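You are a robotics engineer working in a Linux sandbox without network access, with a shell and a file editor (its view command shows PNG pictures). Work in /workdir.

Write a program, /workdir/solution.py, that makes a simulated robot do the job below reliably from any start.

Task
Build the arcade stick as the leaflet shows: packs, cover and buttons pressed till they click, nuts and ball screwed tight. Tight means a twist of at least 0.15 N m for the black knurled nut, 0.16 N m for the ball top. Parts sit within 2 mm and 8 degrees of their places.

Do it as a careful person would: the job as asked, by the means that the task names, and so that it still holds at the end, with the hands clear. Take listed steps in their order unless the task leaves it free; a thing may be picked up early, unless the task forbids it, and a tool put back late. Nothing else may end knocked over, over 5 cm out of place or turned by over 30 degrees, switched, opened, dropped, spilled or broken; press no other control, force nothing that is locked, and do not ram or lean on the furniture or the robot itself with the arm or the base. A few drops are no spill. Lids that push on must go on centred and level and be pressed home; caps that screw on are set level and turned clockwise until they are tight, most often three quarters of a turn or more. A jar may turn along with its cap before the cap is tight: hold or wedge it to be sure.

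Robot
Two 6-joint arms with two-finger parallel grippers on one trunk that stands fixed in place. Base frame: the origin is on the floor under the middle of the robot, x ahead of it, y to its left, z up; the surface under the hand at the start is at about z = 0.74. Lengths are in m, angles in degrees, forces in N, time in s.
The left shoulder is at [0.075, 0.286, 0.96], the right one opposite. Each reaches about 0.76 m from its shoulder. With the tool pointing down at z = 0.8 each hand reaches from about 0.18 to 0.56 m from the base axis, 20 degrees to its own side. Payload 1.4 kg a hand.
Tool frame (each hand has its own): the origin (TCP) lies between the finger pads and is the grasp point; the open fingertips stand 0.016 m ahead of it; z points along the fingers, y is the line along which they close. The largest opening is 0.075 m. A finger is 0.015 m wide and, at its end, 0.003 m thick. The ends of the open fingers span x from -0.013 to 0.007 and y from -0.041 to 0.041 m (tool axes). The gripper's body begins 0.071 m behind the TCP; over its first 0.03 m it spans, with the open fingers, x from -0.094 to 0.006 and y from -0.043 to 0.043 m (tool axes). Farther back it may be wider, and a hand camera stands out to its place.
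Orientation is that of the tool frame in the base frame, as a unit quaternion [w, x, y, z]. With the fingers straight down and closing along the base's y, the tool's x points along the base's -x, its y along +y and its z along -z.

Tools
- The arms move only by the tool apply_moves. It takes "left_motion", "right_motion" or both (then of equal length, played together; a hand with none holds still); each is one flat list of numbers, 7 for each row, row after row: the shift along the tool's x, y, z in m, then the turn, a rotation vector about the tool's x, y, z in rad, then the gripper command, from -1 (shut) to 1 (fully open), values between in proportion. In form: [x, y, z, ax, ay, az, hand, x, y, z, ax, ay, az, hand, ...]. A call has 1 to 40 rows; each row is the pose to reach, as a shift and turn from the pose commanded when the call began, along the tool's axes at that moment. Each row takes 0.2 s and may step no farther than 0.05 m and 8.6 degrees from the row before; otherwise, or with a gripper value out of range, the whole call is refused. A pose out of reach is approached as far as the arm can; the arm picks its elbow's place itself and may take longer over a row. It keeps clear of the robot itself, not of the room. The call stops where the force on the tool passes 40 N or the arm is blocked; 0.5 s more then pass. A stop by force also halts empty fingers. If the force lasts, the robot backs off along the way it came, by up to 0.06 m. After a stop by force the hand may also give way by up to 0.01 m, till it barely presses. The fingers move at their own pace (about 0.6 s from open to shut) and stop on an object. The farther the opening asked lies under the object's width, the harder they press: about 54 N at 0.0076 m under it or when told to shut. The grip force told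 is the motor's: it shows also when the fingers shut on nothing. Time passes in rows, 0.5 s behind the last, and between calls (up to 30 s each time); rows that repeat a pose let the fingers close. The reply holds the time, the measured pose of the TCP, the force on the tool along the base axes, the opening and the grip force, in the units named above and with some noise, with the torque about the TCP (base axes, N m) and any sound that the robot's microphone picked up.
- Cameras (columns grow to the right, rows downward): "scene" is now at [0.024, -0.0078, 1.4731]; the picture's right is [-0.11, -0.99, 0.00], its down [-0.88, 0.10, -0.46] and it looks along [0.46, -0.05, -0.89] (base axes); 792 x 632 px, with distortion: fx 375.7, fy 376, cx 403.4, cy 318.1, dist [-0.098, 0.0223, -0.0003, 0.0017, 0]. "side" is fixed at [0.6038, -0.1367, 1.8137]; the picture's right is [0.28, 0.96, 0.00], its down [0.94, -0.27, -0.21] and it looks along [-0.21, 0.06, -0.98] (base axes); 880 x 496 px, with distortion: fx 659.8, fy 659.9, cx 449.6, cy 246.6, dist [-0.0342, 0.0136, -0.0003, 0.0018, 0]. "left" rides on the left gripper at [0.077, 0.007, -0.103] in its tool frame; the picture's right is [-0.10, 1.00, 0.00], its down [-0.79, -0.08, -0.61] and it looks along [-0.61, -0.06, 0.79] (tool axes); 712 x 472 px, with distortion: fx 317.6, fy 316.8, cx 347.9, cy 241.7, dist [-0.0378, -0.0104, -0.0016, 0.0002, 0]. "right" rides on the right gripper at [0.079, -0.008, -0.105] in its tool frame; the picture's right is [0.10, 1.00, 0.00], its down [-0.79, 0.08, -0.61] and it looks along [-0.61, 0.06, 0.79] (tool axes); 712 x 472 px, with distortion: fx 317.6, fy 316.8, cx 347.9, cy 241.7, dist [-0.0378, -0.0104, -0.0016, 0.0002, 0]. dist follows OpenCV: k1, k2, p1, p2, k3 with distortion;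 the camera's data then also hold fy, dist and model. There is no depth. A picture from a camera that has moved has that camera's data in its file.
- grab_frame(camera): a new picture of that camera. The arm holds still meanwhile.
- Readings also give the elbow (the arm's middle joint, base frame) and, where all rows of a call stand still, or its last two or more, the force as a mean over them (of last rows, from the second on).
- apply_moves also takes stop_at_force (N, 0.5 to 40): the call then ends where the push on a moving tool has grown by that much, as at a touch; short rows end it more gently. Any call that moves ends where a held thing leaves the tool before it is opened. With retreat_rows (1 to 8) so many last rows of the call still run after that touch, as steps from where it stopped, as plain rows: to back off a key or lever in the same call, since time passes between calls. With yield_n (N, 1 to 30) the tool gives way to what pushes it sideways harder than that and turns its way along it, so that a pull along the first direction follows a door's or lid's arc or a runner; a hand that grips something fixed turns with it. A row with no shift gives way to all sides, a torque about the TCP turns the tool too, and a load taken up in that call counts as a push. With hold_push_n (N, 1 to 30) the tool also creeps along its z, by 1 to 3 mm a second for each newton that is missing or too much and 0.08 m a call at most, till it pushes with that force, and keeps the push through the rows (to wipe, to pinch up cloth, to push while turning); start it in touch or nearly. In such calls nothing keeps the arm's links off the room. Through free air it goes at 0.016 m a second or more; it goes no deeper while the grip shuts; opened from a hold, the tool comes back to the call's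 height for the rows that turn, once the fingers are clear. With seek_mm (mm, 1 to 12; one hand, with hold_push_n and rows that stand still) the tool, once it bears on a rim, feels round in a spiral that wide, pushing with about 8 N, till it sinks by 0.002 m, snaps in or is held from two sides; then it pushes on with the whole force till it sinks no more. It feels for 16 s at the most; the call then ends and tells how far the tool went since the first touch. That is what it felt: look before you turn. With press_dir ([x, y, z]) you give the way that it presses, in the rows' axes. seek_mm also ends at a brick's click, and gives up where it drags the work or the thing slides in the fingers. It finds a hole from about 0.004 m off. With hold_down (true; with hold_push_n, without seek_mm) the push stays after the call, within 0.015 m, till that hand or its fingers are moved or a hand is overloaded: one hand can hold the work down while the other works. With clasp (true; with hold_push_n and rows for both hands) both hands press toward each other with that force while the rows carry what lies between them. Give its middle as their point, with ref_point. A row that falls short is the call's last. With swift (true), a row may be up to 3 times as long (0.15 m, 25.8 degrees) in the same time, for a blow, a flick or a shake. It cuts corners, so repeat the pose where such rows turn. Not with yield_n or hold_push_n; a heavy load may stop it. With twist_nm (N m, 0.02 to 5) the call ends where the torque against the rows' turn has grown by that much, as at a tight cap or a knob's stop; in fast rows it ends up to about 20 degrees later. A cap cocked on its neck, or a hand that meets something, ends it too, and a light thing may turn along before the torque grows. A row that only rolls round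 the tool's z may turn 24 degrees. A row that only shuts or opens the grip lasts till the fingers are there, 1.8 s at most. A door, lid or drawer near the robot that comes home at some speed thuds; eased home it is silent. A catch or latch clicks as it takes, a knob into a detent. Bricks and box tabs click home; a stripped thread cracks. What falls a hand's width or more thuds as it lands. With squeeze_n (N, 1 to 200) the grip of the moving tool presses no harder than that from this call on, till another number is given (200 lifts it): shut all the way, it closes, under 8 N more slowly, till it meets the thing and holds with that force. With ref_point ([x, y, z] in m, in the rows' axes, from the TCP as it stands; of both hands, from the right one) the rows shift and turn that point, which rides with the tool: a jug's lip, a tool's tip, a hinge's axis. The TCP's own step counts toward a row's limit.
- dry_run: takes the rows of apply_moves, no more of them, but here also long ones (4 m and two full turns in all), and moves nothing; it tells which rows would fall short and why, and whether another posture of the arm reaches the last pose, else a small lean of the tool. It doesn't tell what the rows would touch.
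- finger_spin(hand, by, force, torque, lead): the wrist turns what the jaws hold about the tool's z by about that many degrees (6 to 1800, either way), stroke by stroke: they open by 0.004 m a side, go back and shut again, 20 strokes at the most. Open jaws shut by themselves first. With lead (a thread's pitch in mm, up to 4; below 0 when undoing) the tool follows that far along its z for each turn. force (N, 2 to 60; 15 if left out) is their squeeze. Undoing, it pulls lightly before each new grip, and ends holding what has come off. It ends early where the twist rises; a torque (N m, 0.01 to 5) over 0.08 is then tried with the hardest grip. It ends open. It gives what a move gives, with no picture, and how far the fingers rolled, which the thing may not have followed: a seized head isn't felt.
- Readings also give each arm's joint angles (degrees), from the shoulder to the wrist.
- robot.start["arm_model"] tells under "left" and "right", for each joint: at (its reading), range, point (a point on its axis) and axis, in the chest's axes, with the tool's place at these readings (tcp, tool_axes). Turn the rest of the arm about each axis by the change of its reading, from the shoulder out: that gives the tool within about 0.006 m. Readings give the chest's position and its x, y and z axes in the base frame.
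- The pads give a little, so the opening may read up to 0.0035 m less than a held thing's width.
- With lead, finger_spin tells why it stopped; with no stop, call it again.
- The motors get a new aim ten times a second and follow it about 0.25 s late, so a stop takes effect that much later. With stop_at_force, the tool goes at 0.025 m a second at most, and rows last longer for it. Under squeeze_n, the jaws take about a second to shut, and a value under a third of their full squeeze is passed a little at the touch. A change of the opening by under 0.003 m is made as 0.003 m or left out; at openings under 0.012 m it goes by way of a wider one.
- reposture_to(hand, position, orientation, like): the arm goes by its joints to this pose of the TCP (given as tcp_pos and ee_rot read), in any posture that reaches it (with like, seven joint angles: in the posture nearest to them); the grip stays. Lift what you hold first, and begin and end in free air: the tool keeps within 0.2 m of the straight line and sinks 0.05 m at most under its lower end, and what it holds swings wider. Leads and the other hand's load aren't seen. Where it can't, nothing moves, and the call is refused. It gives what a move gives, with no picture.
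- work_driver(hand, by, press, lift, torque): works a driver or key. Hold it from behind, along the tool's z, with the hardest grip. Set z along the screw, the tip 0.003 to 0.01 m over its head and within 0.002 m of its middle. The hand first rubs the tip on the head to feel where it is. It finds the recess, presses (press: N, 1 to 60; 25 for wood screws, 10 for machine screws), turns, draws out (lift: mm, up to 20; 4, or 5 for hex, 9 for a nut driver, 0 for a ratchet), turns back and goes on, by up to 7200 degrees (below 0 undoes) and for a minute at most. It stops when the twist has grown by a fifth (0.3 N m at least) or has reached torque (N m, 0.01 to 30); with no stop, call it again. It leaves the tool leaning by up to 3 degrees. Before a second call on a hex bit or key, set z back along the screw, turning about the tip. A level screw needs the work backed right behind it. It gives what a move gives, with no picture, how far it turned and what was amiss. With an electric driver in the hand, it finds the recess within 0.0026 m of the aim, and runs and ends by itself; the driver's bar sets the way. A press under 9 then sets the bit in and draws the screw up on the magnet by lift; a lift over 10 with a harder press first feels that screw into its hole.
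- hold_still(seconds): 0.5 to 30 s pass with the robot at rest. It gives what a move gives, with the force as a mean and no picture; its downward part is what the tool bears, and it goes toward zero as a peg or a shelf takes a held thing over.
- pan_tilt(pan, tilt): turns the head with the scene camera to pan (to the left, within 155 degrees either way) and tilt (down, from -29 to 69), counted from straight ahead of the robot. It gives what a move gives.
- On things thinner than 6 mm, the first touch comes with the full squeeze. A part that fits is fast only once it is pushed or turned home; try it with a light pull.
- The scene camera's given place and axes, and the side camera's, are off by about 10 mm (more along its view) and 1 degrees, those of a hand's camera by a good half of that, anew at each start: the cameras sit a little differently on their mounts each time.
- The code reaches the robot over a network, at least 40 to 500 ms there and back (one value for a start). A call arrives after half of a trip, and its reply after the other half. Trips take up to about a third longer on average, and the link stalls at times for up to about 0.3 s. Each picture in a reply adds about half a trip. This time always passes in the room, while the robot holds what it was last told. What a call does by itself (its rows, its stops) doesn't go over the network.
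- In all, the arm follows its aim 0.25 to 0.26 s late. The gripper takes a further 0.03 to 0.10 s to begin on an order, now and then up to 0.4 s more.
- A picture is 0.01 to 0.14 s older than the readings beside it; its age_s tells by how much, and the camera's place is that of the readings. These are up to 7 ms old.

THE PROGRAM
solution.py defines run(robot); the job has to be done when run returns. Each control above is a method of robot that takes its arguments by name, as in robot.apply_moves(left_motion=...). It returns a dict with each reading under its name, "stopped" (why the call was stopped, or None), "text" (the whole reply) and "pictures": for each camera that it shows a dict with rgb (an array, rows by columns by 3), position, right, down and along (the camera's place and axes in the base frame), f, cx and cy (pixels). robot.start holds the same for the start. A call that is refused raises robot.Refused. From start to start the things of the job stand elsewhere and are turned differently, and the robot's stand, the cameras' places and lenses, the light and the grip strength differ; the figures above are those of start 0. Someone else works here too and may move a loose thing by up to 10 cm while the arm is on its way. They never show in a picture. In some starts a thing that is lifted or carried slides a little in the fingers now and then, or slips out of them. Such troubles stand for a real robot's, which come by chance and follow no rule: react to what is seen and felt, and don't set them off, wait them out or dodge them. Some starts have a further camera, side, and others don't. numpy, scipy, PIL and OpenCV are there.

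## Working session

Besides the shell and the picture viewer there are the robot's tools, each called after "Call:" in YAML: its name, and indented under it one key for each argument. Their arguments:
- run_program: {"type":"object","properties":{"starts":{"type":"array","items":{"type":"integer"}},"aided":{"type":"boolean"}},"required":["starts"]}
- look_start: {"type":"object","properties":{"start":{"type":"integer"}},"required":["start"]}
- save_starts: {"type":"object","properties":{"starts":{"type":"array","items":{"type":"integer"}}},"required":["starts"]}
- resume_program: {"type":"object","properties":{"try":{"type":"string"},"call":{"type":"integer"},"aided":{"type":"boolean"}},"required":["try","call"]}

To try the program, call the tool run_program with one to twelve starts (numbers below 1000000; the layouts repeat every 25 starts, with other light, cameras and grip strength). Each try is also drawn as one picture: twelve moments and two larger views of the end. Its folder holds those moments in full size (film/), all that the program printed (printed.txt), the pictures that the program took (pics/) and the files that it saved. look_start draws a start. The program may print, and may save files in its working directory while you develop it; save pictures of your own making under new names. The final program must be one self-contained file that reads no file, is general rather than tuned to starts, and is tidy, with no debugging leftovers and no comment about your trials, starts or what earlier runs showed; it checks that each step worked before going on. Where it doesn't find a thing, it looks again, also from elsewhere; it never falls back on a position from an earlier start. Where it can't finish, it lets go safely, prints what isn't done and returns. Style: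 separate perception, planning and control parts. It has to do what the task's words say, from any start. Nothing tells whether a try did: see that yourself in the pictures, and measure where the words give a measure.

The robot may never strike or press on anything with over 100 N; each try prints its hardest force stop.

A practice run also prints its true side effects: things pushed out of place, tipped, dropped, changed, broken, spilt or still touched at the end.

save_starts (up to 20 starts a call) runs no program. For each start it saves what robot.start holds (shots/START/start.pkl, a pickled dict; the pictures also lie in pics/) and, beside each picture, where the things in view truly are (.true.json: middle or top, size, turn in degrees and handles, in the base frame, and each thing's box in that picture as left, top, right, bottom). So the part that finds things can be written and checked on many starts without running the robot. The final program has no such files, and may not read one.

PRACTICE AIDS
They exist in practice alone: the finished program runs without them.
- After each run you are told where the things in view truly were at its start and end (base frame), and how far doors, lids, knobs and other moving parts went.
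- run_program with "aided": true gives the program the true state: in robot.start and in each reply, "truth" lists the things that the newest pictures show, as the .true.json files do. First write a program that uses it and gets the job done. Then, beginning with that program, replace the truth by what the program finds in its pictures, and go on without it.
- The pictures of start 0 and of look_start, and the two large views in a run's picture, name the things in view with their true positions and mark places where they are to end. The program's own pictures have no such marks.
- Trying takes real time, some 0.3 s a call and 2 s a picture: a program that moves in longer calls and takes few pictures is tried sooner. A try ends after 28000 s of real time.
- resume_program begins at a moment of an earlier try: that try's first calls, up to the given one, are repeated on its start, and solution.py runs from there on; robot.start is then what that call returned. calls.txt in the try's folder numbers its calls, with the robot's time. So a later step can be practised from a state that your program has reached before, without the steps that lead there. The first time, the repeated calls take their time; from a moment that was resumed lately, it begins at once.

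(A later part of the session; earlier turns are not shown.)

```bash
cd /workdir && cat src/c_shapes.py src/d_things.py
```

```text
# ======================================================================================================================
# Shapes
# ======================================================================================================================

BRIGHT = np.ones(3) / 3
SMOOTH, CREASE, MARK = range(3)
EDGE = np.dtype([("point", float, 3), ("tangent", float, 3), ("outward", float, 3), ("faces", float, (2, 3)),
                 ("tint", float, 3), ("sort", int), ("piece", int)])


def edge_samples(starts, ends, spacing, **fields):
    """Points along straight edges, each with the fields of its edge."""
    starts, ends = np.reshape(starts, (-1, 3)), np.reshape(ends, (-1, 3))
    counts = np.maximum(1, np.round(norm(ends - starts) / spacing)).astype(int)
    edges = np.zeros(len(starts), EDGE)
    edges["point"], edges["tangent"], edges["piece"] = starts, ends - starts, -1
    for name, value in fields.items():
        edges[name] = value
    edges = np.repeat(edges, counts)
    edges["point"] += edges["tangent"] * np.concatenate([(np.arange(n) + 0.5) / n for n in counts])[:, None]
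    edges["tangent"] = unit(edges["tangent"])
    return edges


def rectangle(half_x, half_y):
    return np.array([[1, 1], [-1, 1], [-1, -1], [1, -1]]) * [half_x, half_y]


def level(outline, z):
    return np.c_[outline, np.full(len(outline), z)] * MM


def mark(outline, z, tint, facing=1, spacing=3):
    """The border of a hole or label (mm) on a level face. `tint` weighs the colours that are stronger inside it."""
    starts = level(outline, z)
    ends = np.roll(starts, -1, 0)
    return edge_samples(starts, ends, spacing * MM, outward=unit(np.cross(ends - starts, Z)), faces=facing * Z,
                        tint=tint, sort=MARK)


class Piece:
    """A convex solid, given as level outlines from the bottom up."""

    def __init__(self, rings, is_round):
        self.rings, self.is_round = np.array(rings), is_round
        self.corners = self.rings.reshape(-1, 3)
        self.following = np.roll(self.rings, -1, 1)
        self.walls = unit(np.cross((self.following - self.rings)[:-1], np.diff(self.rings, axis=0)))
        self.normals = np.vstack([self.walls.reshape(-1, 3), Z, -Z])
        self.offsets = (self.corners @ self.normals.T).max(0)
        self.middle = (self.corners.max(0) + self.corners.min(0)) / 2
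        self.half = np.ptp(self.corners, axis=0) / 2

    def edges(self, spacing):
        cap = np.broadcast_to(Z, self.walls[:1].shape)
        tiers = np.concatenate([-cap, self.walls, cap])
        starts = np.concatenate([self.rings, self.rings[:-1]])
        ends = np.concatenate([self.following, self.rings[1:]])
        faces = np.concatenate([np.stack([tiers[:-1], tiers[1:]], -2),
                                np.stack([np.roll(self.walls, 1, 1), self.walls], -2)]).reshape(-1, 2, 3)
        sort = np.where(angle_between(faces[:, 0], faces[:, 1]) > 50, CREASE, SMOOTH)
        return edge_samples(starts, ends, spacing, faces=faces, outward=unit(faces.sum(1)), sort=sort)

    def crossing(self, eyes, points):
        """Whether each line of sight meets the solid, and at what share of the way to its point."""
        rate = (points - eyes) @ self.normals.T
        share = (self.offsets - 0.1 * MM - eyes @ self.normals.T) / np.where(abs(rate) < 1e-9, 1e-9, rate)
        enters, leaves = np.where(rate < 0, share, -np.inf).max(-1), np.where(rate > 0, share, np.inf).min(-1)
        return enters < leaves, enters

    def distance(self, points):
        """From the box or cylinder round the solid; below zero inside it."""
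        points = abs(points - self.middle)
        if self.is_round:
            beyond = np.stack([np.hypot(points[..., 0], points[..., 1]), points[..., 2]], -1) - self.half[1:]
        else:
            beyond = points - self.half
        return norm(np.maximum(beyond, 0)) + np.minimum(beyond.max(-1), 0)


class Globe(Piece):
    def distance(self, points):
        return norm(points) - norm(self.corners).max()


def lathe(*profile, sort=Piece):
    """A turned piece, from pairs of radius and height in mm."""
    return sort([level(circle(32) * radius, z) for radius, z in profile], True)


def ball(radius, foot):
    angles = np.linspace(np.arccos(-foot / radius), 174 * DEG, 14)
    return lathe(*zip(radius * np.sin(angles), -radius * np.cos(angles)), sort=Globe)


def rod(radius, bottom, top):
    return lathe((radius, bottom), (radius, top))


def block(length, width, bottom, top, at=(0, 0)):
    return Piece([level(rectangle(length / 2, width / 2) + at, z) for z in (bottom, top)], False)


class Shape:
    """Convex pieces and marks, with the edges that a camera can see of them."""

    def __init__(self, pieces, marks=(), tint=(0, 0, 0), spacing=3):
        self.pieces, self.tint = list(pieces), np.array(tint, float)
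        edges = [piece.edges(spacing * MM) for piece in self.pieces]
        for index, own in enumerate(edges):
            own["piece"] = index
        self.edges = np.concatenate(edges + list(marks))
        self.corners = np.vstack([piece.corners for piece in self.pieces] or [self.edges["point"]])
        self.radius = norm(self.corners).max()

    def seen_from(self, eye):
        """The edges in view. Those of the outline take the shape's tint."""
        facing = dot(self.edges["faces"], (eye - self.edges["point"])[:, None]) > 0
        facing |= ~self.edges["faces"].any(-1)
        outline = facing[:, 0] != facing[:, 1]
        chosen = outline | (facing[:, 0] & (self.edges["sort"] != SMOOTH))
        edges, outline = self.edges[chosen], outline[chosen]
        hidden = np.zeros(len(edges), bool)
        for index, piece in enumerate(self.pieces if len(self.pieces) > 1 else ()):
            meets, share = piece.crossing(eye, edges["point"])
            meets &= edges["piece"] != index
            hidden |= meets & (share < 0.999)
            outline &= ~meets
        edges["tint"][outline] = self.tint
        edges["sort"][outline] = MARK
        return edges[~hidden]

    def distance(self, points):
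        return np.min([piece.distance(points) for piece in self.pieces], 0)

    def depth(self, frame):
        """How far the shape reaches below its origin when it is turned like `frame`."""
        return -(frame[..., 2, :3] @ self.corners.T).min(-1)


# ======================================================================================================================
# The hand and the things of the job (dimensions in mm)
# ======================================================================================================================

TABLE_TOP, MAT_TOP, WASHER_STAND_TOP, CASE_TOP = 0.740, 0.748, 0.7567, 0.798
FINGERTIP = 16 * MM
FINGER_RIDGE = np.array([[4.95, 2.79, 16.2], [5.09, 7.62, -11.25], [5.6, 22.1, -47.35]]) * MM
FINGER_BACK = np.array([[4.93, 0.06, 15.95], [-5.99, 0.1, 16.0], [-18.61, 0.08, 1.85], [-41.5, 1.57, -24.0]]) * MM


def finger_outline(opening):
    """The edges of the dark fingers that stand out against the room in the hand's own camera."""
    edges = []
    for side, (line, outward) in itertools.product((1, -1), ((FINGER_RIDGE, Y), (FINGER_BACK, -Y))):
        line = (line + opening / 2 * Y) * [1, side, 1]
        edges.append(edge_samples(line[:-1], line[1:], 2.5 * MM, outward=side * outward, tint=-BRIGHT, sort=MARK))
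    return Shape([], edges)


def hand_hulls(opening):
    """Convex pieces that cover the fingers and the gripper's body in the hand's own camera."""
    sections = [[(x, y, z) for x in (front, back) for y in (-0.3, thick)] for front, back, thick, z in
                ((5.3, -6.5, 3.1, 16.5), (5.5, -30, 7.9, -11), (9, -75, 30, -64))]
    fingers = [(np.vstack(sections[i:i + 2]) * MM + opening / 2 * Y) * [1, side, 1] for i in (0, 1) for side in (1, -1)]
    return fingers + [block(110, 130, -85, -58, at=(-43, 0)).corners]


def finger_spheres():
    """Spheres (x, y, z, radius) that fill the finger whose pad lies in the plane y = 0."""
    spheres = []
    for z in (14.6, 11, 6, 0, -7, -15, -25, -37, -50, -62):
        radius = np.interp(z, (-53, -11, 16), (24.7, 7.6, 2.8)) / 2
        front, back = 6 - radius, np.interp(z, (-62, -41, 2, 16), (-82, -57, -19, -6.5)) + radius
        spheres += [(x, radius, z, radius) for x in np.linspace(back, front, int((front - back) / (radius + 2.5)) + 2)]
    return np.array(spheres) * MM


FINGER_SPHERES = finger_spheres()
BODY_SPHERES = np.array([(x, y, -88, 21) for x in (-79, -56, -33, -10) for y in (-33, -11, 11, 33)]
                        + [(-44, 0, -125, 44), (-44, 0, -175, 47), (-44, 0, -235, 52), (15, 0, -120, 17),
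                           (45, 0, -115, 17), (78, 0, -104, 28)]) * MM


def hand_spheres(opening):
    finger = FINGER_SPHERES + [0, opening / 2, 0, 0]
    return np.vstack([finger, finger * [1, -1, 1, 1], BODY_SPHERES])


LARGE_HOLES = [(-4, -8), (10, -45), (10, -82), (4, -119), (-42, -8), (-28, -45), (-28, -82), (-34, -119)]
SMALL_HOLES = [(62, -45), (62, -82), (62, -119)]
BATTERY_BAY, ENCODER_BAY, COVER_PLACE, LEVER_HOLE = (62, 103), (62, 48), (62, 76.5), (-28, 92)
STUDS = [(14, 92), (-70, 92)]

CASE_HOLES = ([circle(24) * 15 + at for at in LARGE_HOLES] + [circle(24) * 12 + at for at in SMALL_HOLES]
              + [rectangle(21.6, 21.6) + LEVER_HOLE, rectangle(14.5, 24.5) + BATTERY_BAY, rectangle(14.5, 21.5) + ENCODER_BAY])
CASE_STRIPE, CASE_RIM = rectangle(2.1, 72) + (-75.8, -57.5), rectangle(95, 150)
CASE_FACE = Shape([], [*[mark(hole, 0, -BRIGHT, spacing=5) for hole in CASE_HOLES],
                       mark(CASE_STRIPE, 0, -Y, spacing=8), mark(CASE_RIM, 0, BRIGHT, spacing=8)])
CASE_BODY = Shape([block(190, 300, -50, 0)])
CASE_STUDS = Shape([block(5, 5, 0, 12, at) for at in STUDS] + [block(36, 3, 0, 4, (62, y)) for y in (20, 133)])

# The bench round the case, in the case's frame: the mat's and the table's outlines and what stands on them.
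CASE_AREA, MAT_AREA, TABLE_AREA = np.array([[[-95, -150], [95, 150]], [[-176, -370], [124, 370]],
                                            [[-201, -555], [330, 485]]]) * MM
MAT = Shape([block(300, 740, -58, -50, (-26, 0))], tint=-BRIGHT, spacing=10)
TABLE = Shape([block(546, 1300, -100, -58, (72, -165))], spacing=100)
PEGS = Shape([block(6, 6, -50, -41, (-64, y)) for y in (195, 315)])
STAND_FOOT, STAND_PIN, STAND_POSE = Shape([rod(10, -50, -41.5)]), Shape([rod(5.5, -41.5, -37.5)]), shift(-0.064, 0.255)
CARD = Shape([block(12, 86, -50, -4, (120, 325))])
LEAFLET, LEAFLET_POSE = Shape([block(60, 424, -10, 302, (25, 0))], spacing=100), shift(0.135, 0, -0.05) @ turn(Y, 33)
CHEST = Shape([block(320, 860, 800, 856), block(120, 120, 856, 1500)], spacing=100)
SHOULDER, PARKED_ARM = Shape([rod(58, -100, 70)], spacing=100), Shape([rod(75, -80, 300)], spacing=100)


def pinches(height, bite, width, closings=np.eye(4), cost=0.0):
    """Grasps that shut on a point of a part's axis, leaning by any angle; the fingertips pass it by `bite`."""
    tools = turn(Y, np.arange(0, 360, 7.5)) @ shift(0.3 * bite * MM, 0, bite * MM - FINGERTIP)
    return [(frame, width * MM, cost) for frame in shift(z=height * MM) @ products(closings, tools)]


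class Kind:
    """A sort of part: its shape, how it may be grasped, the spins that leave it as it was, and how it can rest."""

    def __init__(self, name, colour, shape, grasps, spins, rests, label=None):
        self.name, self.colour, self.label, self.shape, self.rests = name, colour, label, shape, rests
        self.outline = shape
        self.spins, self.is_round = turn(Z, np.arange(spins) * 360 / spins), spins > 2
        frames, widths, costs = map(np.array, zip(*grasps))
        free = np.ones(len(frames), bool)
        for width in np.unique(widths):
            spheres, chosen = hand_spheres(width + 2 * MM), widths == width
            free[chosen] = (shape.distance(carry(frames[chosen], spheres[:, :3])) - spheres[:, 3]).min(1) > 0
        self.grasps, self.widths, self.costs = frames[free], widths[free], costs[free]

    def turn_between(self, first, second):
        return gap(first @ self.spins, second)[1].min()


UPRIGHT, ON_END, ON_SIDE, UPSIDE_DOWN = np.eye(4), turn(Y, 90), turn(X, 90), turn(X, 180)
BOTH_WAYS, CROSSWISE, FLATWISE = turn(Z, [0, 180]), turn(Z, [90, 270]), turn(X, [90, 270])
TINTS = {name: np.array(tint) / 2 for name, tint in dict(
    red=(1, -0.6, -0.4), orange=(0.8, 0, -0.8), yellow=(0.45, 0.45, -0.9), green=(-0.7, 1, -0.3),
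    blue=(-0.8, 0, 0.8), purple=(0.25, -0.9, 0.65), white=2 * BRIGHT).items()}


def button(colour, hole):
    pieces = [lathe((hole - 1.5, -14.5), (hole - 0.35, -12.6), (hole - 0.35, 6.5)), rod(hole + 1.45, 6.5, 9.6),
              lathe((hole - 2.7, 9.6), (hole - 2.7, 12.6), (0.7 * hole - 2, 13.9), (2, 14.5))]
    grasps = pinches(8, 4, 2 * hole + 3) + pinches(8, 7, 2 * hole + 3, cost=-0.3)
    return Kind(f"{colour} button", colour, Shape(pieces, tint=TINTS[colour]), grasps, 24, [UPRIGHT, turn(Y, 85), UPSIDE_DOWN])


def pack(name, length, colour, stripe):
    shape = Shape([block(length - 0.3, 27.5, -9, 8.8)], [mark(rectangle(4, 11) + (length / 2 - 6.2, 0), 8.8, TINTS[stripe])],
                  TINTS[colour])
    grasps = (pinches(5, 3, 28, BOTH_WAYS) + pinches(5, 3, length, CROSSWISE, 0.5) + pinches(0, 4, 28, BOTH_WAYS, 0.5)
              + pinches(0, 4, length, CROSSWISE, 1) + pinches(0, 4, 18, FLATWISE, 1))
    return Kind(name, colour, shape, grasps, 1, [UPRIGHT, ON_SIDE, inverse(ON_SIDE), UPSIDE_DOWN], stripe)


def bore(radius, z, facing=1):
    return mark(circle(16) * radius, z, -BRIGHT, facing)


BALL_RADIUS, BALL_FOOT = 17.5, -15.5

BATTERY = pack("battery pack", 48, "blue", "red")
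ENCODER = pack("encoder", 42, "purple", "white")
COVER = Kind("bay cover", "black", Shape([block(120.6, 41.8, -7, 6.9)], spacing=4), pinches(2, 4, 42), 2, [UPRIGHT])
LEVER = Kind("lever unit", "grey", Shape([block(40, 40, -34.5, -8), block(104, 54, -8, -6), rod(4.55, -6, 25.3), rod(2.6, 25.3, 34.3)],
                                 [mark(circle(12) * 3 + (x, 0), -6, -BRIGHT) for x in (-42, 42)], spacing=4),
             pinches(15, 9, 9, turn(Z, np.arange(0, 180, 15))), 2, [UPRIGHT])
NUT = Kind("nut", "black", Shape([rod(6, -7, -3), lathe((10.2, -3), (10.9, -2), (10.9, 6), (10.2, 7))], [bore(2.5, 7), bore(2.5, -7, -1)]),
           pinches(2, 5, 22) + pinches(2, 3, 22, cost=0.5), 24, [UPRIGHT, ON_END, turn(Y, 42), UPSIDE_DOWN])
SLEEVE = Kind("sleeve", "white", Shape([rod(6.85, -14.5, 14.4)], [bore(4.8, 14.4), bore(4.8, -14.5, -1)], BRIGHT),
              pinches(5, 7, 14) + pinches(0, 4, 14, cost=0.5), 24, [UPRIGHT, ON_END])
WASHER = Kind("dust washer", "black", Shape([rod(19, -1, 1)], [mark(circle(16) * 7.5, 1, 0 * BRIGHT)]),
              pinches(0, 3.5, 38), 24, [UPRIGHT])
BALL = Kind("ball top", "red", Shape([ball(BALL_RADIUS, BALL_FOOT)], [bore(3.1, BALL_FOOT, -1)], TINTS["red"]),
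            pinches(0, 8, 35) + pinches(0, 8, 35, turn(X, [-40, -20, 20, 40]), 0.7), 24,
            [UPRIGHT, ON_END])
BALL.outline = Shape([ball(BALL_RADIUS, 0.3 - BALL_RADIUS)], tint=TINTS["red"])
BUTTONS = {colour: button(colour, 15) for colour in ("red", "yellow", "green", "blue")}
BUTTONS.update({colour: button(colour, 12) for colour in ("white", "orange")})
SEARCH_ORDER = [(BALL, BUTTONS["red"]), (BATTERY, BUTTONS["blue"]), (ENCODER,), (BUTTONS["green"],), (BUTTONS["yellow"],),
                (BUTTONS["orange"],), (COVER,), (BUTTONS["white"],), (LEVER,), (NUT, WASHER), (SLEEVE,)]


@dataclass
class Step:
    """One part's place on the case. Coming down, it meets its counterpart `entry` above that place, and the hand
    takes it down to `let_go` above it."""
    kind: Kind
    seat: np.ndarray
    entry: float
    let_go: float
    finish: str


def make_step(kind, at, z, entry, let_go, finish, yaw=0):
    return Step(kind, shift(at[0] * MM, at[1] * MM, z * MM) @ turn(Z, yaw), entry * MM, let_go * MM, finish)


LEAFLET_STEPS = [
    make_step(BATTERY, BATTERY_BAY, 0, 9, 3, "press", 90),
    make_step(ENCODER, ENCODER_BAY, 0, 9, 3, "press", 90),
    make_step(COVER, COVER_PLACE, 7, 9, 1, "press", 90),
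    make_step(LEVER, LEVER_HOLE, 8, 27, 0, "none"),
    *[make_step(NUT, at, 9, 10, 5, "screw") for at in STUDS],
    make_step(SLEEVE, LEVER_HOLE, 16.5, 40, 32, "none"),
    make_step(WASHER, LEVER_HOLE, 3, 29, 20, "none"),
    make_step(BALL, LEVER_HOLE, 49, 10, 7, "screw"),
    *[make_step(BUTTONS[colour], at, -6.5, 21, 10, "press") for colour, at in zip(
        "white orange white red yellow green blue green blue red yellow".split(), SMALL_HOLES + LARGE_HOLES)]]
```

```bash
cd /workdir && cat src/e_pictures.py src/f_calibration.py src/g_world.py
```

```text
# ======================================================================================================================
# Perception: pictures and edge fitting
# ======================================================================================================================

LINEAR_LIGHT = ((np.arange(256) / 255.0) ** 2.2).astype(np.float32)
DARK_NOISE = 0.004
CLEAR_EDGE = 0.035


def sample(image, pixels, mode=cv2.INTER_LINEAR, border=cv2.BORDER_REPLICATE):
    pixels = np.asarray(pixels, np.float32)
    flat = pixels.reshape(-1, pixels.shape[-2], 2) if pixels.ndim > 2 else pixels[None]
    if not flat.size:
        return np.zeros(pixels.shape[:-1] + image.shape[2:], image.dtype)
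    return cv2.remap(image, flat, None, mode, borderMode=border).reshape(pixels.shape[:-1] + image.shape[2:])


class Picture:
    """One picture, the pose of its camera, and which of its pixels show the scene unhindered."""

    def __init__(self, data):
        self.rgb = np.ascontiguousarray(data["rgb"], np.uint8)
        axes = np.array([data["right"], data["down"], data["along"]]).T
        self.told = pose(Rotation.from_matrix(axes).as_matrix(), data["position"])
        self.camera = self.told
        self.focal = np.array([data["f"], data.get("fy", data["f"])])
        self.centre = np.array([data["cx"], data["cy"]])
        self.lens = np.array(data.get("dist", np.zeros(5)), float)
        self.light = cv2.GaussianBlur(LINEAR_LIGHT[self.rgb], (0, 0), 0.7)
        self.free = np.zeros(self.rgb.shape[:2], np.uint8)
        self.free[4:-4, 4:-4] = 1

    @property
    def eye(self):
        return place_of(self.camera)

    def project(self, points):
        local = (points - self.eye) @ self.camera[:3, :3]
        flat = np.clip(local[..., :2] / np.maximum(local[..., 2:], 1e-3), -20, 20)
        x, y = np.clip(flat[..., 0], -1.6, 1.6), np.clip(flat[..., 1], -1.6, 1.6)
        square = np.minimum(x * x + y * y, 2.6)
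        k1, k2, p1, p2 = self.lens[:4]
        skew = np.stack([2 * p1 * x * y + p2 * (square + 2 * x * x), p1 * (square + 2 * y * y) + 2 * p2 * x * y], -1)
        return (flat * (1 + k1 * square + k2 * square ** 2)[..., None] + skew) * self.focal + self.centre

    def rays(self, pixels):
        matrix = np.array([[self.focal[0], 0, self.centre[0]], [0, self.focal[1], self.centre[1]], [0, 0, 1]])
        flat = cv2.undistortPointsIter(np.array(pixels, float).reshape(-1, 1, 2), matrix, self.lens, None, None,
                                       (cv2.TERM_CRITERIA_COUNT, 20, 0))[:, 0]
        return unit(swing(self.camera, np.c_[flat, np.ones(len(flat))]))

    def on_level(self, pixels, z):
        rays = self.rays(pixels)
        return self.eye + rays * ((z - self.eye[2]) / np.minimum(rays[:, 2], -0.02))[:, None]

    def pixel_size(self, point):
        return norm(point - self.eye) / self.focal[0]

    def is_free(self, pixels, free=None):
        return sample(self.free if free is None else free, pixels, cv2.INTER_NEAREST, cv2.BORDER_CONSTANT) > 0

    def without(self, hulls, margin=2):
        """The free pixels, less those that the given convex pieces cover."""
        free = self.free.copy()
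        for hull in hulls:
            hull = hull[(hull - self.eye) @ axis_of(self.camera) > 0.005]
            if len(hull) > 2:
                outline = cv2.convexHull(np.round(self.project(hull)).astype(np.int32))
                cv2.fillConvexPoly(free, outline, 0)
                cv2.polylines(free, [outline], True, 0, 2 * margin)
        return free

    def edge_lines(self, shape, frame):
        """The shape's edges in view, their points, their pixels and the outward direction across each."""
        edges = shape.seen_from(carry(inverse(frame), self.eye))
        local = edges["point"] + 0.1 * MM * np.stack([0 * edges["point"], edges["tangent"], edges["outward"]])
        points = carry(frame, local)
        pixels, along, outward = self.project(points)
        across = unit(along - pixels)[:, ::-1] * [1, -1]
        across *= np.where(dot(outward - pixels, across) < 0, -1, 1)[:, None]
        return edges, points[0], pixels, across

    def edge_strength(self, edges, pixels, across, steps):
        """The change of colour at each half-pixel step across each edge, and its contrast of the expected sort."""
        steps = np.r_[steps[0] - [1, 0.5], steps, steps[-1] + [0.5, 1]]
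        line, along = pixels[:, None] + steps[:, None] * across[:, None], across[:, None, ::-1] * [1, -1]
        profile = (sample(self.light, line - along) + sample(self.light, line) + sample(self.light, line + along)) / 3
        inside, outside = profile[:, :-4], profile[:, 4:]
        return norm(inside - outside), contrast_of(inside, outside, edges["tint"][:, None])

    def find_edges(self, edges, pixels, across, reach):
        """How far from each predicted pixel the edge lies, and how clear it is, from 0 to 1."""
        steps = np.arange(-reach - 0.5, reach + 0.51, 0.5)
        strength, contrast = self.edge_strength(edges, pixels, across, steps)
        before, middle, after = strength[:, :-2], strength[:, 1:-1], strength[:, 2:]
        contrast = np.where((middle >= before) & (middle > after), np.maximum(contrast[:, 1:-1], 0), 0)
        best = (np.sqrt(contrast) * np.exp(-(steps[1:-1] / reach) ** 2)).argmax(1)
        rows = np.arange(len(best))
        before, middle, after, contrast = (values[rows, best] for values in (before, middle, after, contrast))
        offsets = steps[best + 1] + np.clip(0.25 * (before - after) / np.minimum(before - 2 * middle + after, -1e-9), -0.5, 0.5)
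        return offsets, clearness(contrast)


def contrast_of(inside, outside, tints):
    """The contrast in the sense of each tint; without a tint, in either sense of brightness."""
    fall = np.log((inside + DARK_NOISE) / (outside + DARK_NOISE))
    return np.where(tints.any(-1), dot(fall, tints), abs(fall.mean(-1)))


def clearness(contrast):
    contrast = np.maximum(contrast - CLEAR_EDGE, 0)
    return contrast / (contrast + 2 * CLEAR_EDGE)


@dataclass
class Fit:
    frame: np.ndarray
    information: np.ndarray
    support: float
    count: int
    evidence: float = 0.0


def offset_of(frame, reference):
    """The shift and the turn, both in the outer axes, that take `reference` to `frame`."""
    return np.concatenate([place_of(frame) - place_of(reference), untwist(frame @ inverse(reference))[..., 3:]], -1)


def nudged(frame, step):
    return pose(rotation_of(step[3:]) @ frame[:3, :3], place_of(frame) + step[:3])


def belief(shifts, turns, axes=np.eye(4)):
    """An information matrix from spreads in mm and degrees along the axes of a frame."""
    spreads = np.r_[np.broadcast_to(shifts, 3) * MM, np.broadcast_to(turns, 3) * DEG]
    both = np.kron(np.eye(2), axes[:3, :3])
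    return both @ np.diag(spreads ** -2.0) @ both.T


def fit_pose(shape, views, frame, prior, expected=None, reaches=(5, 3, 2, 2)):
    """Pulls a shape onto the edges in `views`, pairs of a picture and its free pixels, against a prior."""
    expected = frame if expected is None else expected
    for reach in reaches:
        slopes, misses, clears, outer = [], [], [], []
        for picture, free in views:
            edges, points, pixels, across = picture.edge_lines(shape, frame)
            shown = picture.is_free(pixels, free)
            if shown.sum() < 4:
                continue
            edges, points, pixels, across = edges[shown], points[shown], pixels[shown], across[shown]
            offsets, clear = picture.find_edges(edges, pixels, across, reach)
            slope = dot(picture.project(points + 1e-5 * np.eye(3)[:, None]) - pixels, across).T / 1e-5
            slopes.append(np.c_[slope, np.cross(points - place_of(frame), slope)])
            misses.append(offsets)
            clears.append(clear)
            outer.append((edges["sort"] == MARK) & ((edges["piece"] >= 0) | (not shape.pieces)))
        if not slopes:
            return Fit(frame, np.zeros((6, 6)), 0.0, 0)
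        slopes, misses, clears, outer = map(np.concatenate, (slopes, misses, clears, outer))
        worth = np.where(outer, 1, 0.6)
        step, strayed = np.zeros(6), offset_of(frame, expected)
        for tolerance in (reach, reach / 2, reach / 4, reach / 4):
            trust = worth * clears / (1 + ((misses - slopes @ step) / tolerance) ** 2) ** 2 / max(1.0, reach / 3) ** 2
            information = slopes.T @ (slopes * trust[:, None])
            step = np.linalg.solve(information + prior, slopes.T @ (trust * misses) - prior @ strayed)
        frame = nudged(frame, step)
    agreement = clears * np.exp(-0.5 * ((misses - slopes @ step) / 0.7) ** 2)
    evidence = 0.4 + (agreement - np.where(outer, 0.4, 0.2)).sum() / (outer.sum() + 5)
    return Fit(frame, information, worth @ agreement / worth.sum(), len(misses), evidence)


def best_shift(shape, picture, free, frame, reach, stride=2.0):
    """Slides the shape's edges over the picture; gives the best score and the pose that goes with it."""
    edges, _, pixels, across = picture.edge_lines(shape, frame)
    every = max(1, len(edges) // 70)
    edges, pixels, across = edges[::every], pixels[::every], across[::every]
    steps = np.arange(-(reach // stride), reach // stride + 1) * stride
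    shifts = grid(steps, steps)
    places = pixels + shifts[:, None]
    spread = max(1.0, 0.7 * stride) * across
    inside, outside = sample(picture.light, places - spread), sample(picture.light, places + spread)
    contrast = contrast_of(inside, outside, edges["tint"]) * np.where(edges["tint"].any(1), 1, 0.5)
    shown = picture.is_free(places, free)
    scores = (np.clip(contrast, -0.1, 0.6) * shown).sum(1) / np.maximum(shown.sum(1), 0.5 * len(edges) + 1)
    best = scores.argmax()
    return scores[best], slid(picture, frame, shifts[best])


def slid(picture, frame, pixels):
    """The pose swung round the camera so that it shows that many pixels farther on."""
    origin = picture.project(place_of(frame))
    old, new = picture.rays([origin, origin + pixels])
    return moved(frame, (new - old) * norm(place_of(frame) - picture.eye))


# ======================================================================================================================
# Perception: the case, and the arms' calibration against it
# ======================================================================================================================

LOOSE_BELIEF = belief(30, 10)
POSE_NOISE = np.diag(np.r_[[0.4 * MM] * 3, [0.08 * DEG] * 3] ** 2)


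def local_contrast(image, free):
    def smooth(width):
        return cv2.GaussianBlur(image * free, (0, 0), width) / (cv2.GaussianBlur(free, (0, 0), width) + 1e-4)
    return np.clip(smooth(1) - smooth(5), -0.5, 0.5) * free


def search_case(picture, free, guess, reach, yaws, lifts=(0.0,)):
    """Matches the pattern of the case's holes in a view from above that is made from the picture."""
    cell, half = 2 * MM, np.array([58, 85])
    pattern = np.full(2 * half + 1, 0.4, np.float32)
    for index, outline in enumerate([CASE_RIM] + CASE_HOLES[:-2]):
        cv2.fillConvexPoly(pattern, np.round((outline * MM / cell + half)[:, ::-1] * 16).astype(np.int32),
                           float(index == 0), shift=4)
    pattern = local_contrast(pattern, np.ones_like(pattern))
    extra = int(reach / cell)
    xs, ys = (np.arange(-n - extra, n + extra + 1) * cell for n in half)
    plane = grid(xs, ys, [0.0]).reshape(len(xs), len(ys), 3)
    grey, found = np.log(picture.light.mean(-1) + 0.02) / 2, []
    for yaw, lift in itertools.product(yaws, lifts):
        frame = guess @ turn(Z, yaw) @ shift(z=lift)
        pixels = picture.project(carry(frame, plane))
        view = local_contrast(sample(grey, pixels), picture.is_free(pixels, free).astype(np.float32))
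        scores = cv2.matchTemplate(view, pattern, cv2.TM_CCORR)
        row, column = np.unravel_index(scores.argmax(), scores.shape)
        found.append((scores.max(), frame @ shift((row - extra) * cell, (column - extra) * cell)))
    return max(found, key=lambda item: item[0])[1]


def fit_case(picture, free, guess, reaches=(8, 5, 3, 2, 2)):
    fit = fit_pose(CASE_FACE, [(picture, free)], guess, LOOSE_BELIEF, reaches=reaches)
    return fit if fit.support > 0.55 and fit.count > 70 else None


def camera_from_case(picture, fit, case):
    """The camera's pose that puts the fitted case at its known place, and the covariance of that pose."""
    lever = np.eye(6)
    lever[:3, 3:] = np.cross(np.eye(3), picture.eye - place_of(fit.frame)).T
    covariance = lever @ np.linalg.inv(fit.information + LOOSE_BELIEF) @ lever.T
    return case @ inverse(fit.frame) @ picture.camera, covariance


def fit_fingers(picture, tool, opening):
    """Where the fingers truly are in the hand's camera; `tool` is where they are told to be."""
    shape, free = finger_outline(opening), picture.free
    starts = [moved(tool, depth * axis_of(picture.camera)) for depth in np.arange(-20, 21, 4) * MM]
    _, frame = max((best_shift(shape, picture, free, start, 28, 1.5) for start in starts), key=lambda item: item[0])
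    return fit_pose(shape, [(picture, free)], frame, belief(8, 0.6), pose(tool[:3, :3], place_of(frame)), (4, 3, 2, 2, 2))


class Calibration:
    """Where one arm's fingers and camera truly are for a reading of its joints.

    The terms are the joints' zero errors, their give under load and their play, and small poses of the shoulder,
    the fingers and the camera. They are fitted to all that the hand's camera has seen of the case and the fingers.
    """

    POSE_UNITS = np.array([MM] * 3 + [DEG] * 3)
    EXPECTED = np.r_[np.zeros(6), [0.07, 0.04, 0.08, 0.33, 0.42, 0.3], [-0.14, -0.04, -0.01, -0.03, -0.07, -0.04],
                     -0.8 * DEG * np.eye(6)[4], np.zeros(12)]
    SPREADS = np.r_[[1, 1, 1, 3, 3, 3], [0.02, 0.03, 0.04, 0.12, 0.12, 0.1], [0.02] * 6,
                    [18, 15, 5, 0.4, 0.5, 0.8] * POSE_UNITS, [1, 1, 1, 0.2, 0.2, 0.2] * POSE_UNITS,
                    [5, 5, 8, 0.5, 0.5, 0.5] * POSE_UNITS]

    def __init__(self, hand, told_mount):
        self.hand, self.told_mount = hand, told_mount
        self.terms = self.EXPECTED.copy()
        self.sightings, self.finger_sightings = [], []

    def footing(self, terms):
        return about(shoulder_of(self.hand), twist(terms[..., 18:24]))

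    def mount(self, terms=None):
        return self.told_mount @ twist((self.terms if terms is None else terms)[..., 30:36])

    def tool(self, joints, travel=0.0, terms=None):
        """`travel` tells which way each joint last went, from -1 to 1."""
        terms = self.terms if terms is None else terms
        true = joints + terms[..., :6] + terms[..., 6:12] * gravity_torques(self.hand, joints) + terms[..., 12:18] * travel
        return self.footing(terms) @ chain(self.hand, true)[0] @ twist(terms[..., 24:30])

    def joints(self, tool, exact=True):
        true = solve_joints(self.hand, inverse(self.footing(self.terms)) @ tool @ inverse(twist(self.terms[24:30])))
        joints = true - self.terms[:6]
        return joints - self.terms[6:12] * gravity_torques(self.hand, np.nan_to_num(joints)) if exact else joints

    def add_fingers(self, picture, fit):
        root = np.linalg.cholesky(fit.information + belief(50, 20)).T
        self.finger_sightings.append((picture.camera, fit.frame, root))
        self.refit()

    def add_camera(self, joints, travel, camera, covariance):
        root = np.linalg.cholesky(np.linalg.inv(covariance + POSE_NOISE)).T
        self.sightings = self.sightings[:24] + self.sightings[24:][-30:] + [(joints, travel, camera, root)]
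        self.refit()

    def misfits(self, terms):
        """Groups of whitened misfits, for each row of `terms`."""
        groups = [offset_of(camera @ inverse(self.mount(terms)), fingers) @ root.T
                  for camera, fingers, root in self.finger_sightings]
        groups = np.stack(groups, 1) if groups else np.zeros((len(terms), 0, 6))
        if self.sightings:
            joints, travel, cameras, roots = map(np.array, zip(*self.sightings))
            predicted = self.tool(joints, travel, terms[:, None]) @ self.mount(terms[:, None])
            groups = np.concatenate([groups, (roots @ offset_of(predicted, cameras)[..., None])[..., 0]], 1)
        return groups

    def refit(self):
        probes = np.vstack([np.zeros(36), np.eye(36)]) * 1e-3 * self.SPREADS
        for rounds in range(8):
            groups = self.misfits(self.terms + probes)
            weights = np.ones(groups.shape[1]) if rounds == 0 else 1 / np.sqrt(1 + dot(groups[0], groups[0]) / 30)
            groups = (groups * weights[:, None]).reshape(len(probes), -1)
            slopes = (groups[1:] - groups[0]) / 1e-3
            step = -np.linalg.solve(slopes @ slopes.T + np.eye(36),
                                    slopes @ groups[0] + (self.terms - self.EXPECTED) / self.SPREADS)
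            self.terms = self.terms + step * self.SPREADS
            if rounds and abs(step).max() < 0.02:
                break


# ======================================================================================================================
# What is known of the bench
# ======================================================================================================================

@dataclass(eq=False)
class Part:
    kind: Kind
    frame: np.ndarray
    state: str = "loose"
    views: list = field(default_factory=list)
    support: float = 0.0
    turn_known: bool = True


@dataclass
class Obstacle:
    """Surfaces are exactly known and may be approached closely; all else is better given room."""
    shape: Shape
    frame: np.ndarray
    margin: float = 1.5 * MM
    is_surface: bool = False

    def __post_init__(self):
        corners = carry(self.frame, self.shape.corners)
        self.low, self.high, self.inward = corners.min(0), corners.max(0), inverse(self.frame)


def inside_by(area, points):
    """How far points lie inside a rectangle; below zero outside it."""
    return np.minimum(points[..., :2] - area[0], area[1] - points[..., :2]).min(-1)


class World:
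    def __init__(self):
        self.case, self.parts, self.uprights, self.fixtures = None, [], [], [Obstacle(CHEST, np.eye(4), 8 * MM)]

    def set_case(self, case):
        self.case, self.washer_place = case, place_of(case @ STAND_POSE) * [1, 1, 0] + WASHER_STAND_TOP * Z
        self.uprights = [Obstacle(CASE_BODY, case, 1 * MM, True), Obstacle(CASE_STUDS, case), Obstacle(PEGS, case),
                         Obstacle(CARD, case, 5 * MM), Obstacle(STAND_PIN, case @ STAND_POSE),
                         Obstacle(LEAFLET, case @ LEAFLET_POSE, 8 * MM)]
        self.fixtures += [Obstacle(shape, case, 1 * MM, True) for shape in (MAT, TABLE)]
        self.fixtures += [Obstacle(STAND_FOOT, case @ STAND_POSE)] + self.uprights

    def on_bench(self, points):
        return carry(inverse(self.case), points)

    def obstacles(self, hand=None, but=None):
        shoulders = [Obstacle(PARKED_ARM, pose(place=shoulder_of(other)), 20 * MM) for other in SIDES if hand not in (None, other)]
        return self.fixtures + shoulders + [Obstacle(part.kind.shape, part.frame) for part in self.parts
                                            if part is not but and part.state != "held"]

    def floor(self, point):
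        """The height of what lies under a point."""
        local = self.on_bench(point)
        if inside_by(CASE_AREA, local) > 0:
            return CASE_TOP
        if norm((point - self.washer_place)[:2]) < 6 * MM:
            return WASHER_STAND_TOP
        return MAT_TOP if inside_by(MAT_AREA, local) > 0 else TABLE_TOP

    def resting(self, kind, attitude, point):
        """The pose of a part that is turned so and rests on what lies under the point."""
        return pose(attitude[:3, :3], np.r_[point[:2], self.floor(point) + kind.shape.depth(attitude)])

    def is_vacant(self, frame, but=None):
        return all(part.kind.shape.distance(carry(inverse(part.frame), place_of(frame))) > 2 * MM
                   for part in self.parts if part is not but and part.state != "held")

    def hulls(self, but=None, loose=True):
        """The corners of each convex piece of the parts."""
        return [carry(part.frame, piece.corners) for part in self.parts for piece in part.kind.shape.pieces
                if part is not but and (loose or part.state != "loose")]
```

```bash
cd /workdir && cat src/h_parts.py
```

```text
# ======================================================================================================================
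# Perception: the parts
# ======================================================================================================================

CELL, RING = 2 * MM, 4 * MM
HUES = dict(red=(5, 2.3), orange=(36, 2.2), yellow=(55, 2.2), green=(130, 1.35), blue=(-144, 1.3), purple=(-86, 0.65))
HUE_CIRCLE = np.exp(2j * np.pi * np.arange(3) / 3) * np.sqrt(2 / 3)


def likeness(colour, departure):
    """How well departures from the bare surface's colour (as logarithms) suit a part of this colour, from 0 to 1."""
    brightness, chroma = departure.mean(-1), departure @ HUE_CIRCLE
    if colour in HUES:
        hue, strength = HUES[colour]
        off_hue = np.angle(chroma * np.exp(-1j * hue * DEG), deg=True)
        return np.clip(2.5 * abs(chroma) / strength - 0.5, 0, 1) * np.exp(-(off_hue / 15) ** 4)
    shade = dict(white=brightness / 0.5, black=-brightness / 1.6 - 0.15, grey=brightness / 0.3)[colour]
    return np.clip(shade, 0, 1) * np.clip(2 - abs(chroma) / 0.25, 0, 1)


def blurred(image, weights, width):
    """A weighted mean over a neighbourhood that is `width` cells wide."""
    weights = weights.astype(np.float32)[..., None]
    stack = np.dstack([image.reshape(weights.shape[:2] + (-1,)) * weights, weights]).astype(np.float32)
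    coarse = max(1, int(width / 2))
    small = cv2.GaussianBlur(cv2.resize(stack, None, fx=1 / coarse, fy=1 / coarse, interpolation=cv2.INTER_AREA), (0, 0), width / coarse)
    stack = cv2.resize(small, stack.shape[1::-1])
    return (stack[..., :-1] / (stack[..., -1:] + 1e-4)).reshape(image.shape)


class Overview:
    """A picture as seen from above: how each cell of the bench departs from the colour of the bare surface there."""

    def __init__(self, world, picture):
        self.world, self.picture = world, picture
        xs, ys = (np.arange(low - 0.03, high + 0.03, CELL) for low, high in TABLE_AREA.T)
        cells = grid(xs, ys, [0.0]).reshape(len(xs), len(ys), 3)
        case, mat, table = (inside_by(area, cells) for area in (CASE_AREA, MAT_AREA, TABLE_AREA))
        self.corner = cells[0, 0].copy()
        cells[case < 0, 2] = MAT_TOP - CASE_TOP
        self.places = carry(world.case, cells)
        self.pixels = picture.project(self.places)
        uprights = [carry(thing.frame, piece.corners) for thing in world.uprights for piece in thing.shape.pieces]
        marks = [carry(world.case, level(outline, 0)) for outline in CASE_HOLES + [CASE_STRIPE]]
        self.shown = np.where(case < 0, picture.is_free(self.pixels, picture.without(uprights, 1)),
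                              picture.is_free(self.pixels, picture.without(uprights[1:], 1)))
        self.plain = self.shown & ((case < 0) | picture.is_free(self.pixels, picture.without(marks, 2)))
        self.plain &= (abs(case) > 3 * MM) & (abs(mat + 1 * MM) > 3 * MM) & (table > 3 * MM)
        colours = np.log(sample(picture.light, self.pixels) + DARK_NOISE)
        self.ground = np.zeros_like(colours)
        for surface in (case > 0, (case <= 0) & (mat > 0), mat <= 0):
            bare = self.plain & surface
            if bare.any():
                usual = np.median(colours[bare], 0)
                ground = usual
                for tolerance in (1.0, 0.6, 0.35):
                    ground = usual + blurred(colours - usual, bare & (norm(colours - ground) < tolerance), 14)
                self.ground[surface] = ground[surface]
        self.departure = colours - self.ground

    def usable(self, kind):
        return (self.shown if kind.colour in HUES else self.plain).astype(np.uint8)

    def spots(self, kind, free, count):
        """The pixels and places at which the bench looks most like this kind of part."""
        usable = self.usable(kind) & self.picture.is_free(self.pixels, free)
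        like, width = likeness(kind.colour, self.departure), 0.6 * np.ptp(kind.shape.corners, axis=0)[:2].min() / 2 / CELL
        response = blurred(like * usable, 0.4 + 0.6 * usable, width) - 0.8 * blurred(like, usable, 3 * width)
        peaks = np.argwhere((response >= cv2.dilate(response, np.ones((7, 7)))) & (response > 0.06))
        found = []
        for place in self.places[tuple(peaks[np.argsort(-response[tuple(peaks.T)])].T)]:
            if len(found) < count and all(norm(place - other) > 1.3 * kind.shape.radius for other in found):
                found.append(place)
        return found


def oddness(frame):
    return np.interp(frame[2, 2], (-0.8, -0.5, 0.98, 1), (0.08, 0.04, 0.04, 0))


class Patch:
    """A finer look at an overview round one spot, for matching silhouettes against the colour of a kind of part."""

    def __init__(self, overview, kind, free, spot, reach):
        self.world, self.picture, self.kind, self.spot = overview.world, overview.picture, kind, spot
        self.cell = 1 * MM if kind.shape.radius < 0.04 else 2 * MM
        self.half = int((1.5 * kind.shape.radius + reach + 2 * RING) / self.cell)
        self.reach, steps = int(reach / self.cell), np.arange(-self.half, self.half + 1) * self.cell
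        places = spot + grid(steps, steps, [0.0]).reshape(len(steps), len(steps), 3)
        pixels, cells = self.picture.project(places), ((self.world.on_bench(places) - overview.corner) / CELL)[..., 1::-1]
        departure = np.log(sample(self.picture.light, pixels) + DARK_NOISE) - sample(overview.ground, cells, cv2.INTER_NEAREST)
        self.usable = (self.picture.is_free(pixels, free) & self.picture.is_free(cells, overview.usable(kind))).astype(np.float32)
        self.like = np.max([likeness(colour, departure) for colour in (kind.colour, kind.label) if colour], 0).astype(np.float32) * self.usable

    def flattened(self, points):
        """Where the lines of sight through points meet the level of the spot."""
        eye = self.picture.eye
        return eye + (points - eye) * ((self.spot[2] - eye[2]) / (points[..., 2:] - eye[2]))

    def lifted(self, place, z):
        eye = self.picture.eye
        return eye + (place - eye) * (z - eye[2]) / (place[2] - eye[2])

    def scores(self, frame, reach):
        """By how much the colour suits the part better inside its silhouette than round it, for each shift."""
        half = self.half - reach
        inside = np.zeros((2 * half + 1,) * 2, np.uint8)
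        for piece in self.kind.shape.pieces:
            cells = (self.flattened(carry(frame, piece.corners)) - self.spot)[:, 1::-1] / self.cell + half
            middle = cells.mean(0)
            outline = cv2.convexHull(np.round((cells - 0.4 * unit(cells - middle)) * 16).astype(np.int32))
            cv2.fillConvexPoly(inside, outline, 1, shift=4)
        ring = cv2.dilate(inside, cv2.getStructuringElement(cv2.MORPH_ELLIPSE, (2 * int(RING / self.cell) + 1,) * 2)) - inside
        means = [cv2.matchTemplate(self.like, mask, cv2.TM_CCORR)
                 / np.maximum(cv2.matchTemplate(self.usable, mask, cv2.TM_CCORR), least * mask.sum() + 1)
                 for mask, least in ((inside.astype(np.float32), 0.75), (ring.astype(np.float32), 0.4))]
        return means[0] - means[1]

    def match(self, attitude):
        """The best score of the part in this attitude, and its pose."""
        height = self.world.resting(self.kind, attitude, self.spot)[2, 3]
        scores = self.scores(pose(attitude[:3, :3], self.lifted(self.spot, height)), self.reach)
        place = self.spot + np.r_[np.subtract(np.unravel_index(scores.argmax(), scores.shape), self.reach), 0] * self.cell
        height = self.world.resting(self.kind, attitude, self.lifted(place, height))[2, 3]
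        return scores.max(), pose(attitude[:3, :3], self.lifted(place, height))

    def score(self, frame):
        middle = self.reach
        offset = (self.flattened(place_of(frame)) - self.spot) / self.cell
        row, column = np.clip(np.round(offset[:2]), -middle, middle).astype(int)
        return self.scores(moved(frame, self.lifted(self.spot - np.array([row, column, 0]) * self.cell, frame[2, 3])
                                 - self.lifted(self.spot, frame[2, 3])), middle)[middle + row, middle + column]

    def matches(self):
        """Scores and poses, best first."""
        attitudes = likely_attitudes(self.world, self.kind, self.lifted(self.spot, self.spot[2] + 5 * MM))
        found = [(score - oddness(frame), frame) for score, frame in map(self.match, attitudes)]
        return sorted(found, key=lambda item: -item[0])


def levelled(kind, frame):
    """The attitude in which the part can rest that is nearest to the given one."""
    up, ups = frame[2, :3], (np.array(kind.rests)[:, None] @ kind.spins)[..., 2, :3].reshape(-1, 3)
    nearest = ups[(ups @ up).argmax()]
    if kind.is_round:
        nearest = np.r_[unit(up[:2] + 1e-9) * norm(nearest[:2]), nearest[2]]
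    return pose((swing_onto(swing(frame, nearest), Z) @ frame)[:3, :3], place_of(frame))


def likely_attitudes(world, kind, point):
    """The ways in which a part may lie at a point; at the mat's edge it may lean outward."""
    yaws = turn(Z, np.arange(0, 360, 15))
    groups = [yaws[:24 // len(kind.spins) if abs(rest[2, 2]) > 0.99 else 24] @ rest for rest in kind.rests]
    local = world.on_bench(point)
    insides = np.r_[local[:2] - MAT_AREA[0], MAT_AREA[1] - local[:2]]
    if abs(insides.min()) < kind.shape.radius + 8 * MM and kind.shape.radius < 0.04:
        hinge = swing(world.case, np.array([-Y, X, Y, -X])[insides.argmin()])
        groups += [turn(hinge, tilt) @ groups[0] for tilt in ((15, 30, 45) if kind.is_round else (18,))]
    return np.concatenate(groups[:1] if kind is BALL else groups)


def centred(kind, picture, free, frame, reach):
    """The pose, at the same height, at which the part's edges lie best on those of the picture."""
    score, shifted = best_shift(kind.outline, picture, free, frame, reach / picture.pixel_size(place_of(frame)))
    return score, pose(frame[:3, :3], picture.on_level(picture.project(place_of(shifted)), frame[2, 3])[0])


def refine_resting(world, kind, frame, views, reaches=(5, 3, 2, 2)):
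    """Fits a loose part. It lies flat unless the pictures say otherwise."""
    flat = world.resting(kind, levelled(kind, frame), place_of(frame))
    if kind is BALL:
        return fit_pose(kind.outline, views, frame, belief((10, 10, 2), 0.01), reaches=reaches)
    fit = fit_pose(kind.shape, views, flat, belief((10, 10, 0.4), (1, 1, 25)), reaches=reaches)
    leaning = fit_pose(kind.shape, views, frame, belief((10, 10, 3), (15, 15, 25)), reaches=reaches)
    return leaning if leaning.evidence > fit.evidence + 0.06 else fit


def distinct(kind, scored, count):
    """The best-scoring poses that differ in attitude."""
    chosen = []
    for _, frame in sorted(scored, key=lambda item: -item[0]):
        if len(chosen) < count and all(kind.turn_between(frame, other) > 18 for other in chosen):
            chosen.append(frame)
    return chosen


def recognise(overview, part, kinds, views, reach):
    """What lies near the part's supposed place, and how: the score, the kind and its fit to the edges in all views."""
    world, (picture, free), found = overview.world, views[-1], []
    spot = picture.on_level(picture.project(place_of(part.frame)), world.floor(place_of(part.frame)))[0]
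    for kind in kinds:
        patch, drafts = Patch(overview, kind, free, spot, reach), []
        matches = patch.matches()
        matches = [(score + (frame[2, 2] > 0.999 and kind.is_round), frame) for score, frame in matches]
        best = sorted(score for score, _ in matches)[-2:][0]
        for frame in distinct(kind, [match for match in matches if match[0] > best - 0.25], 32):
            _, frame = centred(kind, picture, free, frame, 3 * MM if best > 0.45 else reach)
            fit = fit_pose(kind.outline, views, frame, belief((10, 10, 3), (12, 12, 20)), reaches=(6, 3, 2))
            drafts.append((fit.evidence + patch.score(fit.frame), fit.frame))
        for frame in distinct(kind, drafts, 3) + [part.frame] * (kind is part.kind and len(views) > 1):
            fit = refine_resting(world, kind, frame, views)
            found.append((fit.evidence + patch.score(fit.frame) - oddness(fit.frame), kind, fit))
            note("hypothesis", kind=kind.name, fit=fit, silhouette=patch.score(fit.frame))  # dev
    return max(found, key=lambda item: item[0])


def find_parts(world, picture, wanted, least_score):
    """Looks for the wanted kinds of part, plainest first, wherever no part is known to be; adds them to the world."""
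    overview = Overview(world, picture)
    for kinds in SEARCH_ORDER:
        missing = [kind for kind in wanted if kind in kinds]
        if not missing:
            continue
        free = picture.without(world.hulls(), 1)
        spots = overview.spots(missing[0], free, len(missing) + 4)
        best = {kind: [Patch(overview, kind, free, spot, 5 * MM + kind.shape.radius ** 2 / 0.11).matches()[0] for spot in spots]
                for kind in set(missing)}
        note("candidates", best=best)  # dev
        scores = np.array([[score for score, _ in best[kind]] for kind in missing])
        for row, column in zip(*linear_sum_assignment(-scores)):
            score, frame = best[missing[row]][column]
            if score > least_score and world.is_vacant(frame):
                world.parts.append(Part(missing[row], frame, support=score))


def fit_held(picture, kind, tool, in_hand, play):
    """Fits a part between the fingers, where it may have slid by about `play` mm; gives its pose in the tool's frame."""
    frame = tool @ in_hand
    prior = belief((play, 0.4, play), (1, 1.5 * play, 1), tool)
    fit = fit_pose(kind.shape, [(picture, picture.free)], frame, prior, reaches=(max(4, 3 * play), 4, 3, 2, 2))
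    return Fit(inverse(tool) @ fit.frame, fit.information, fit.support, fit.count)
```

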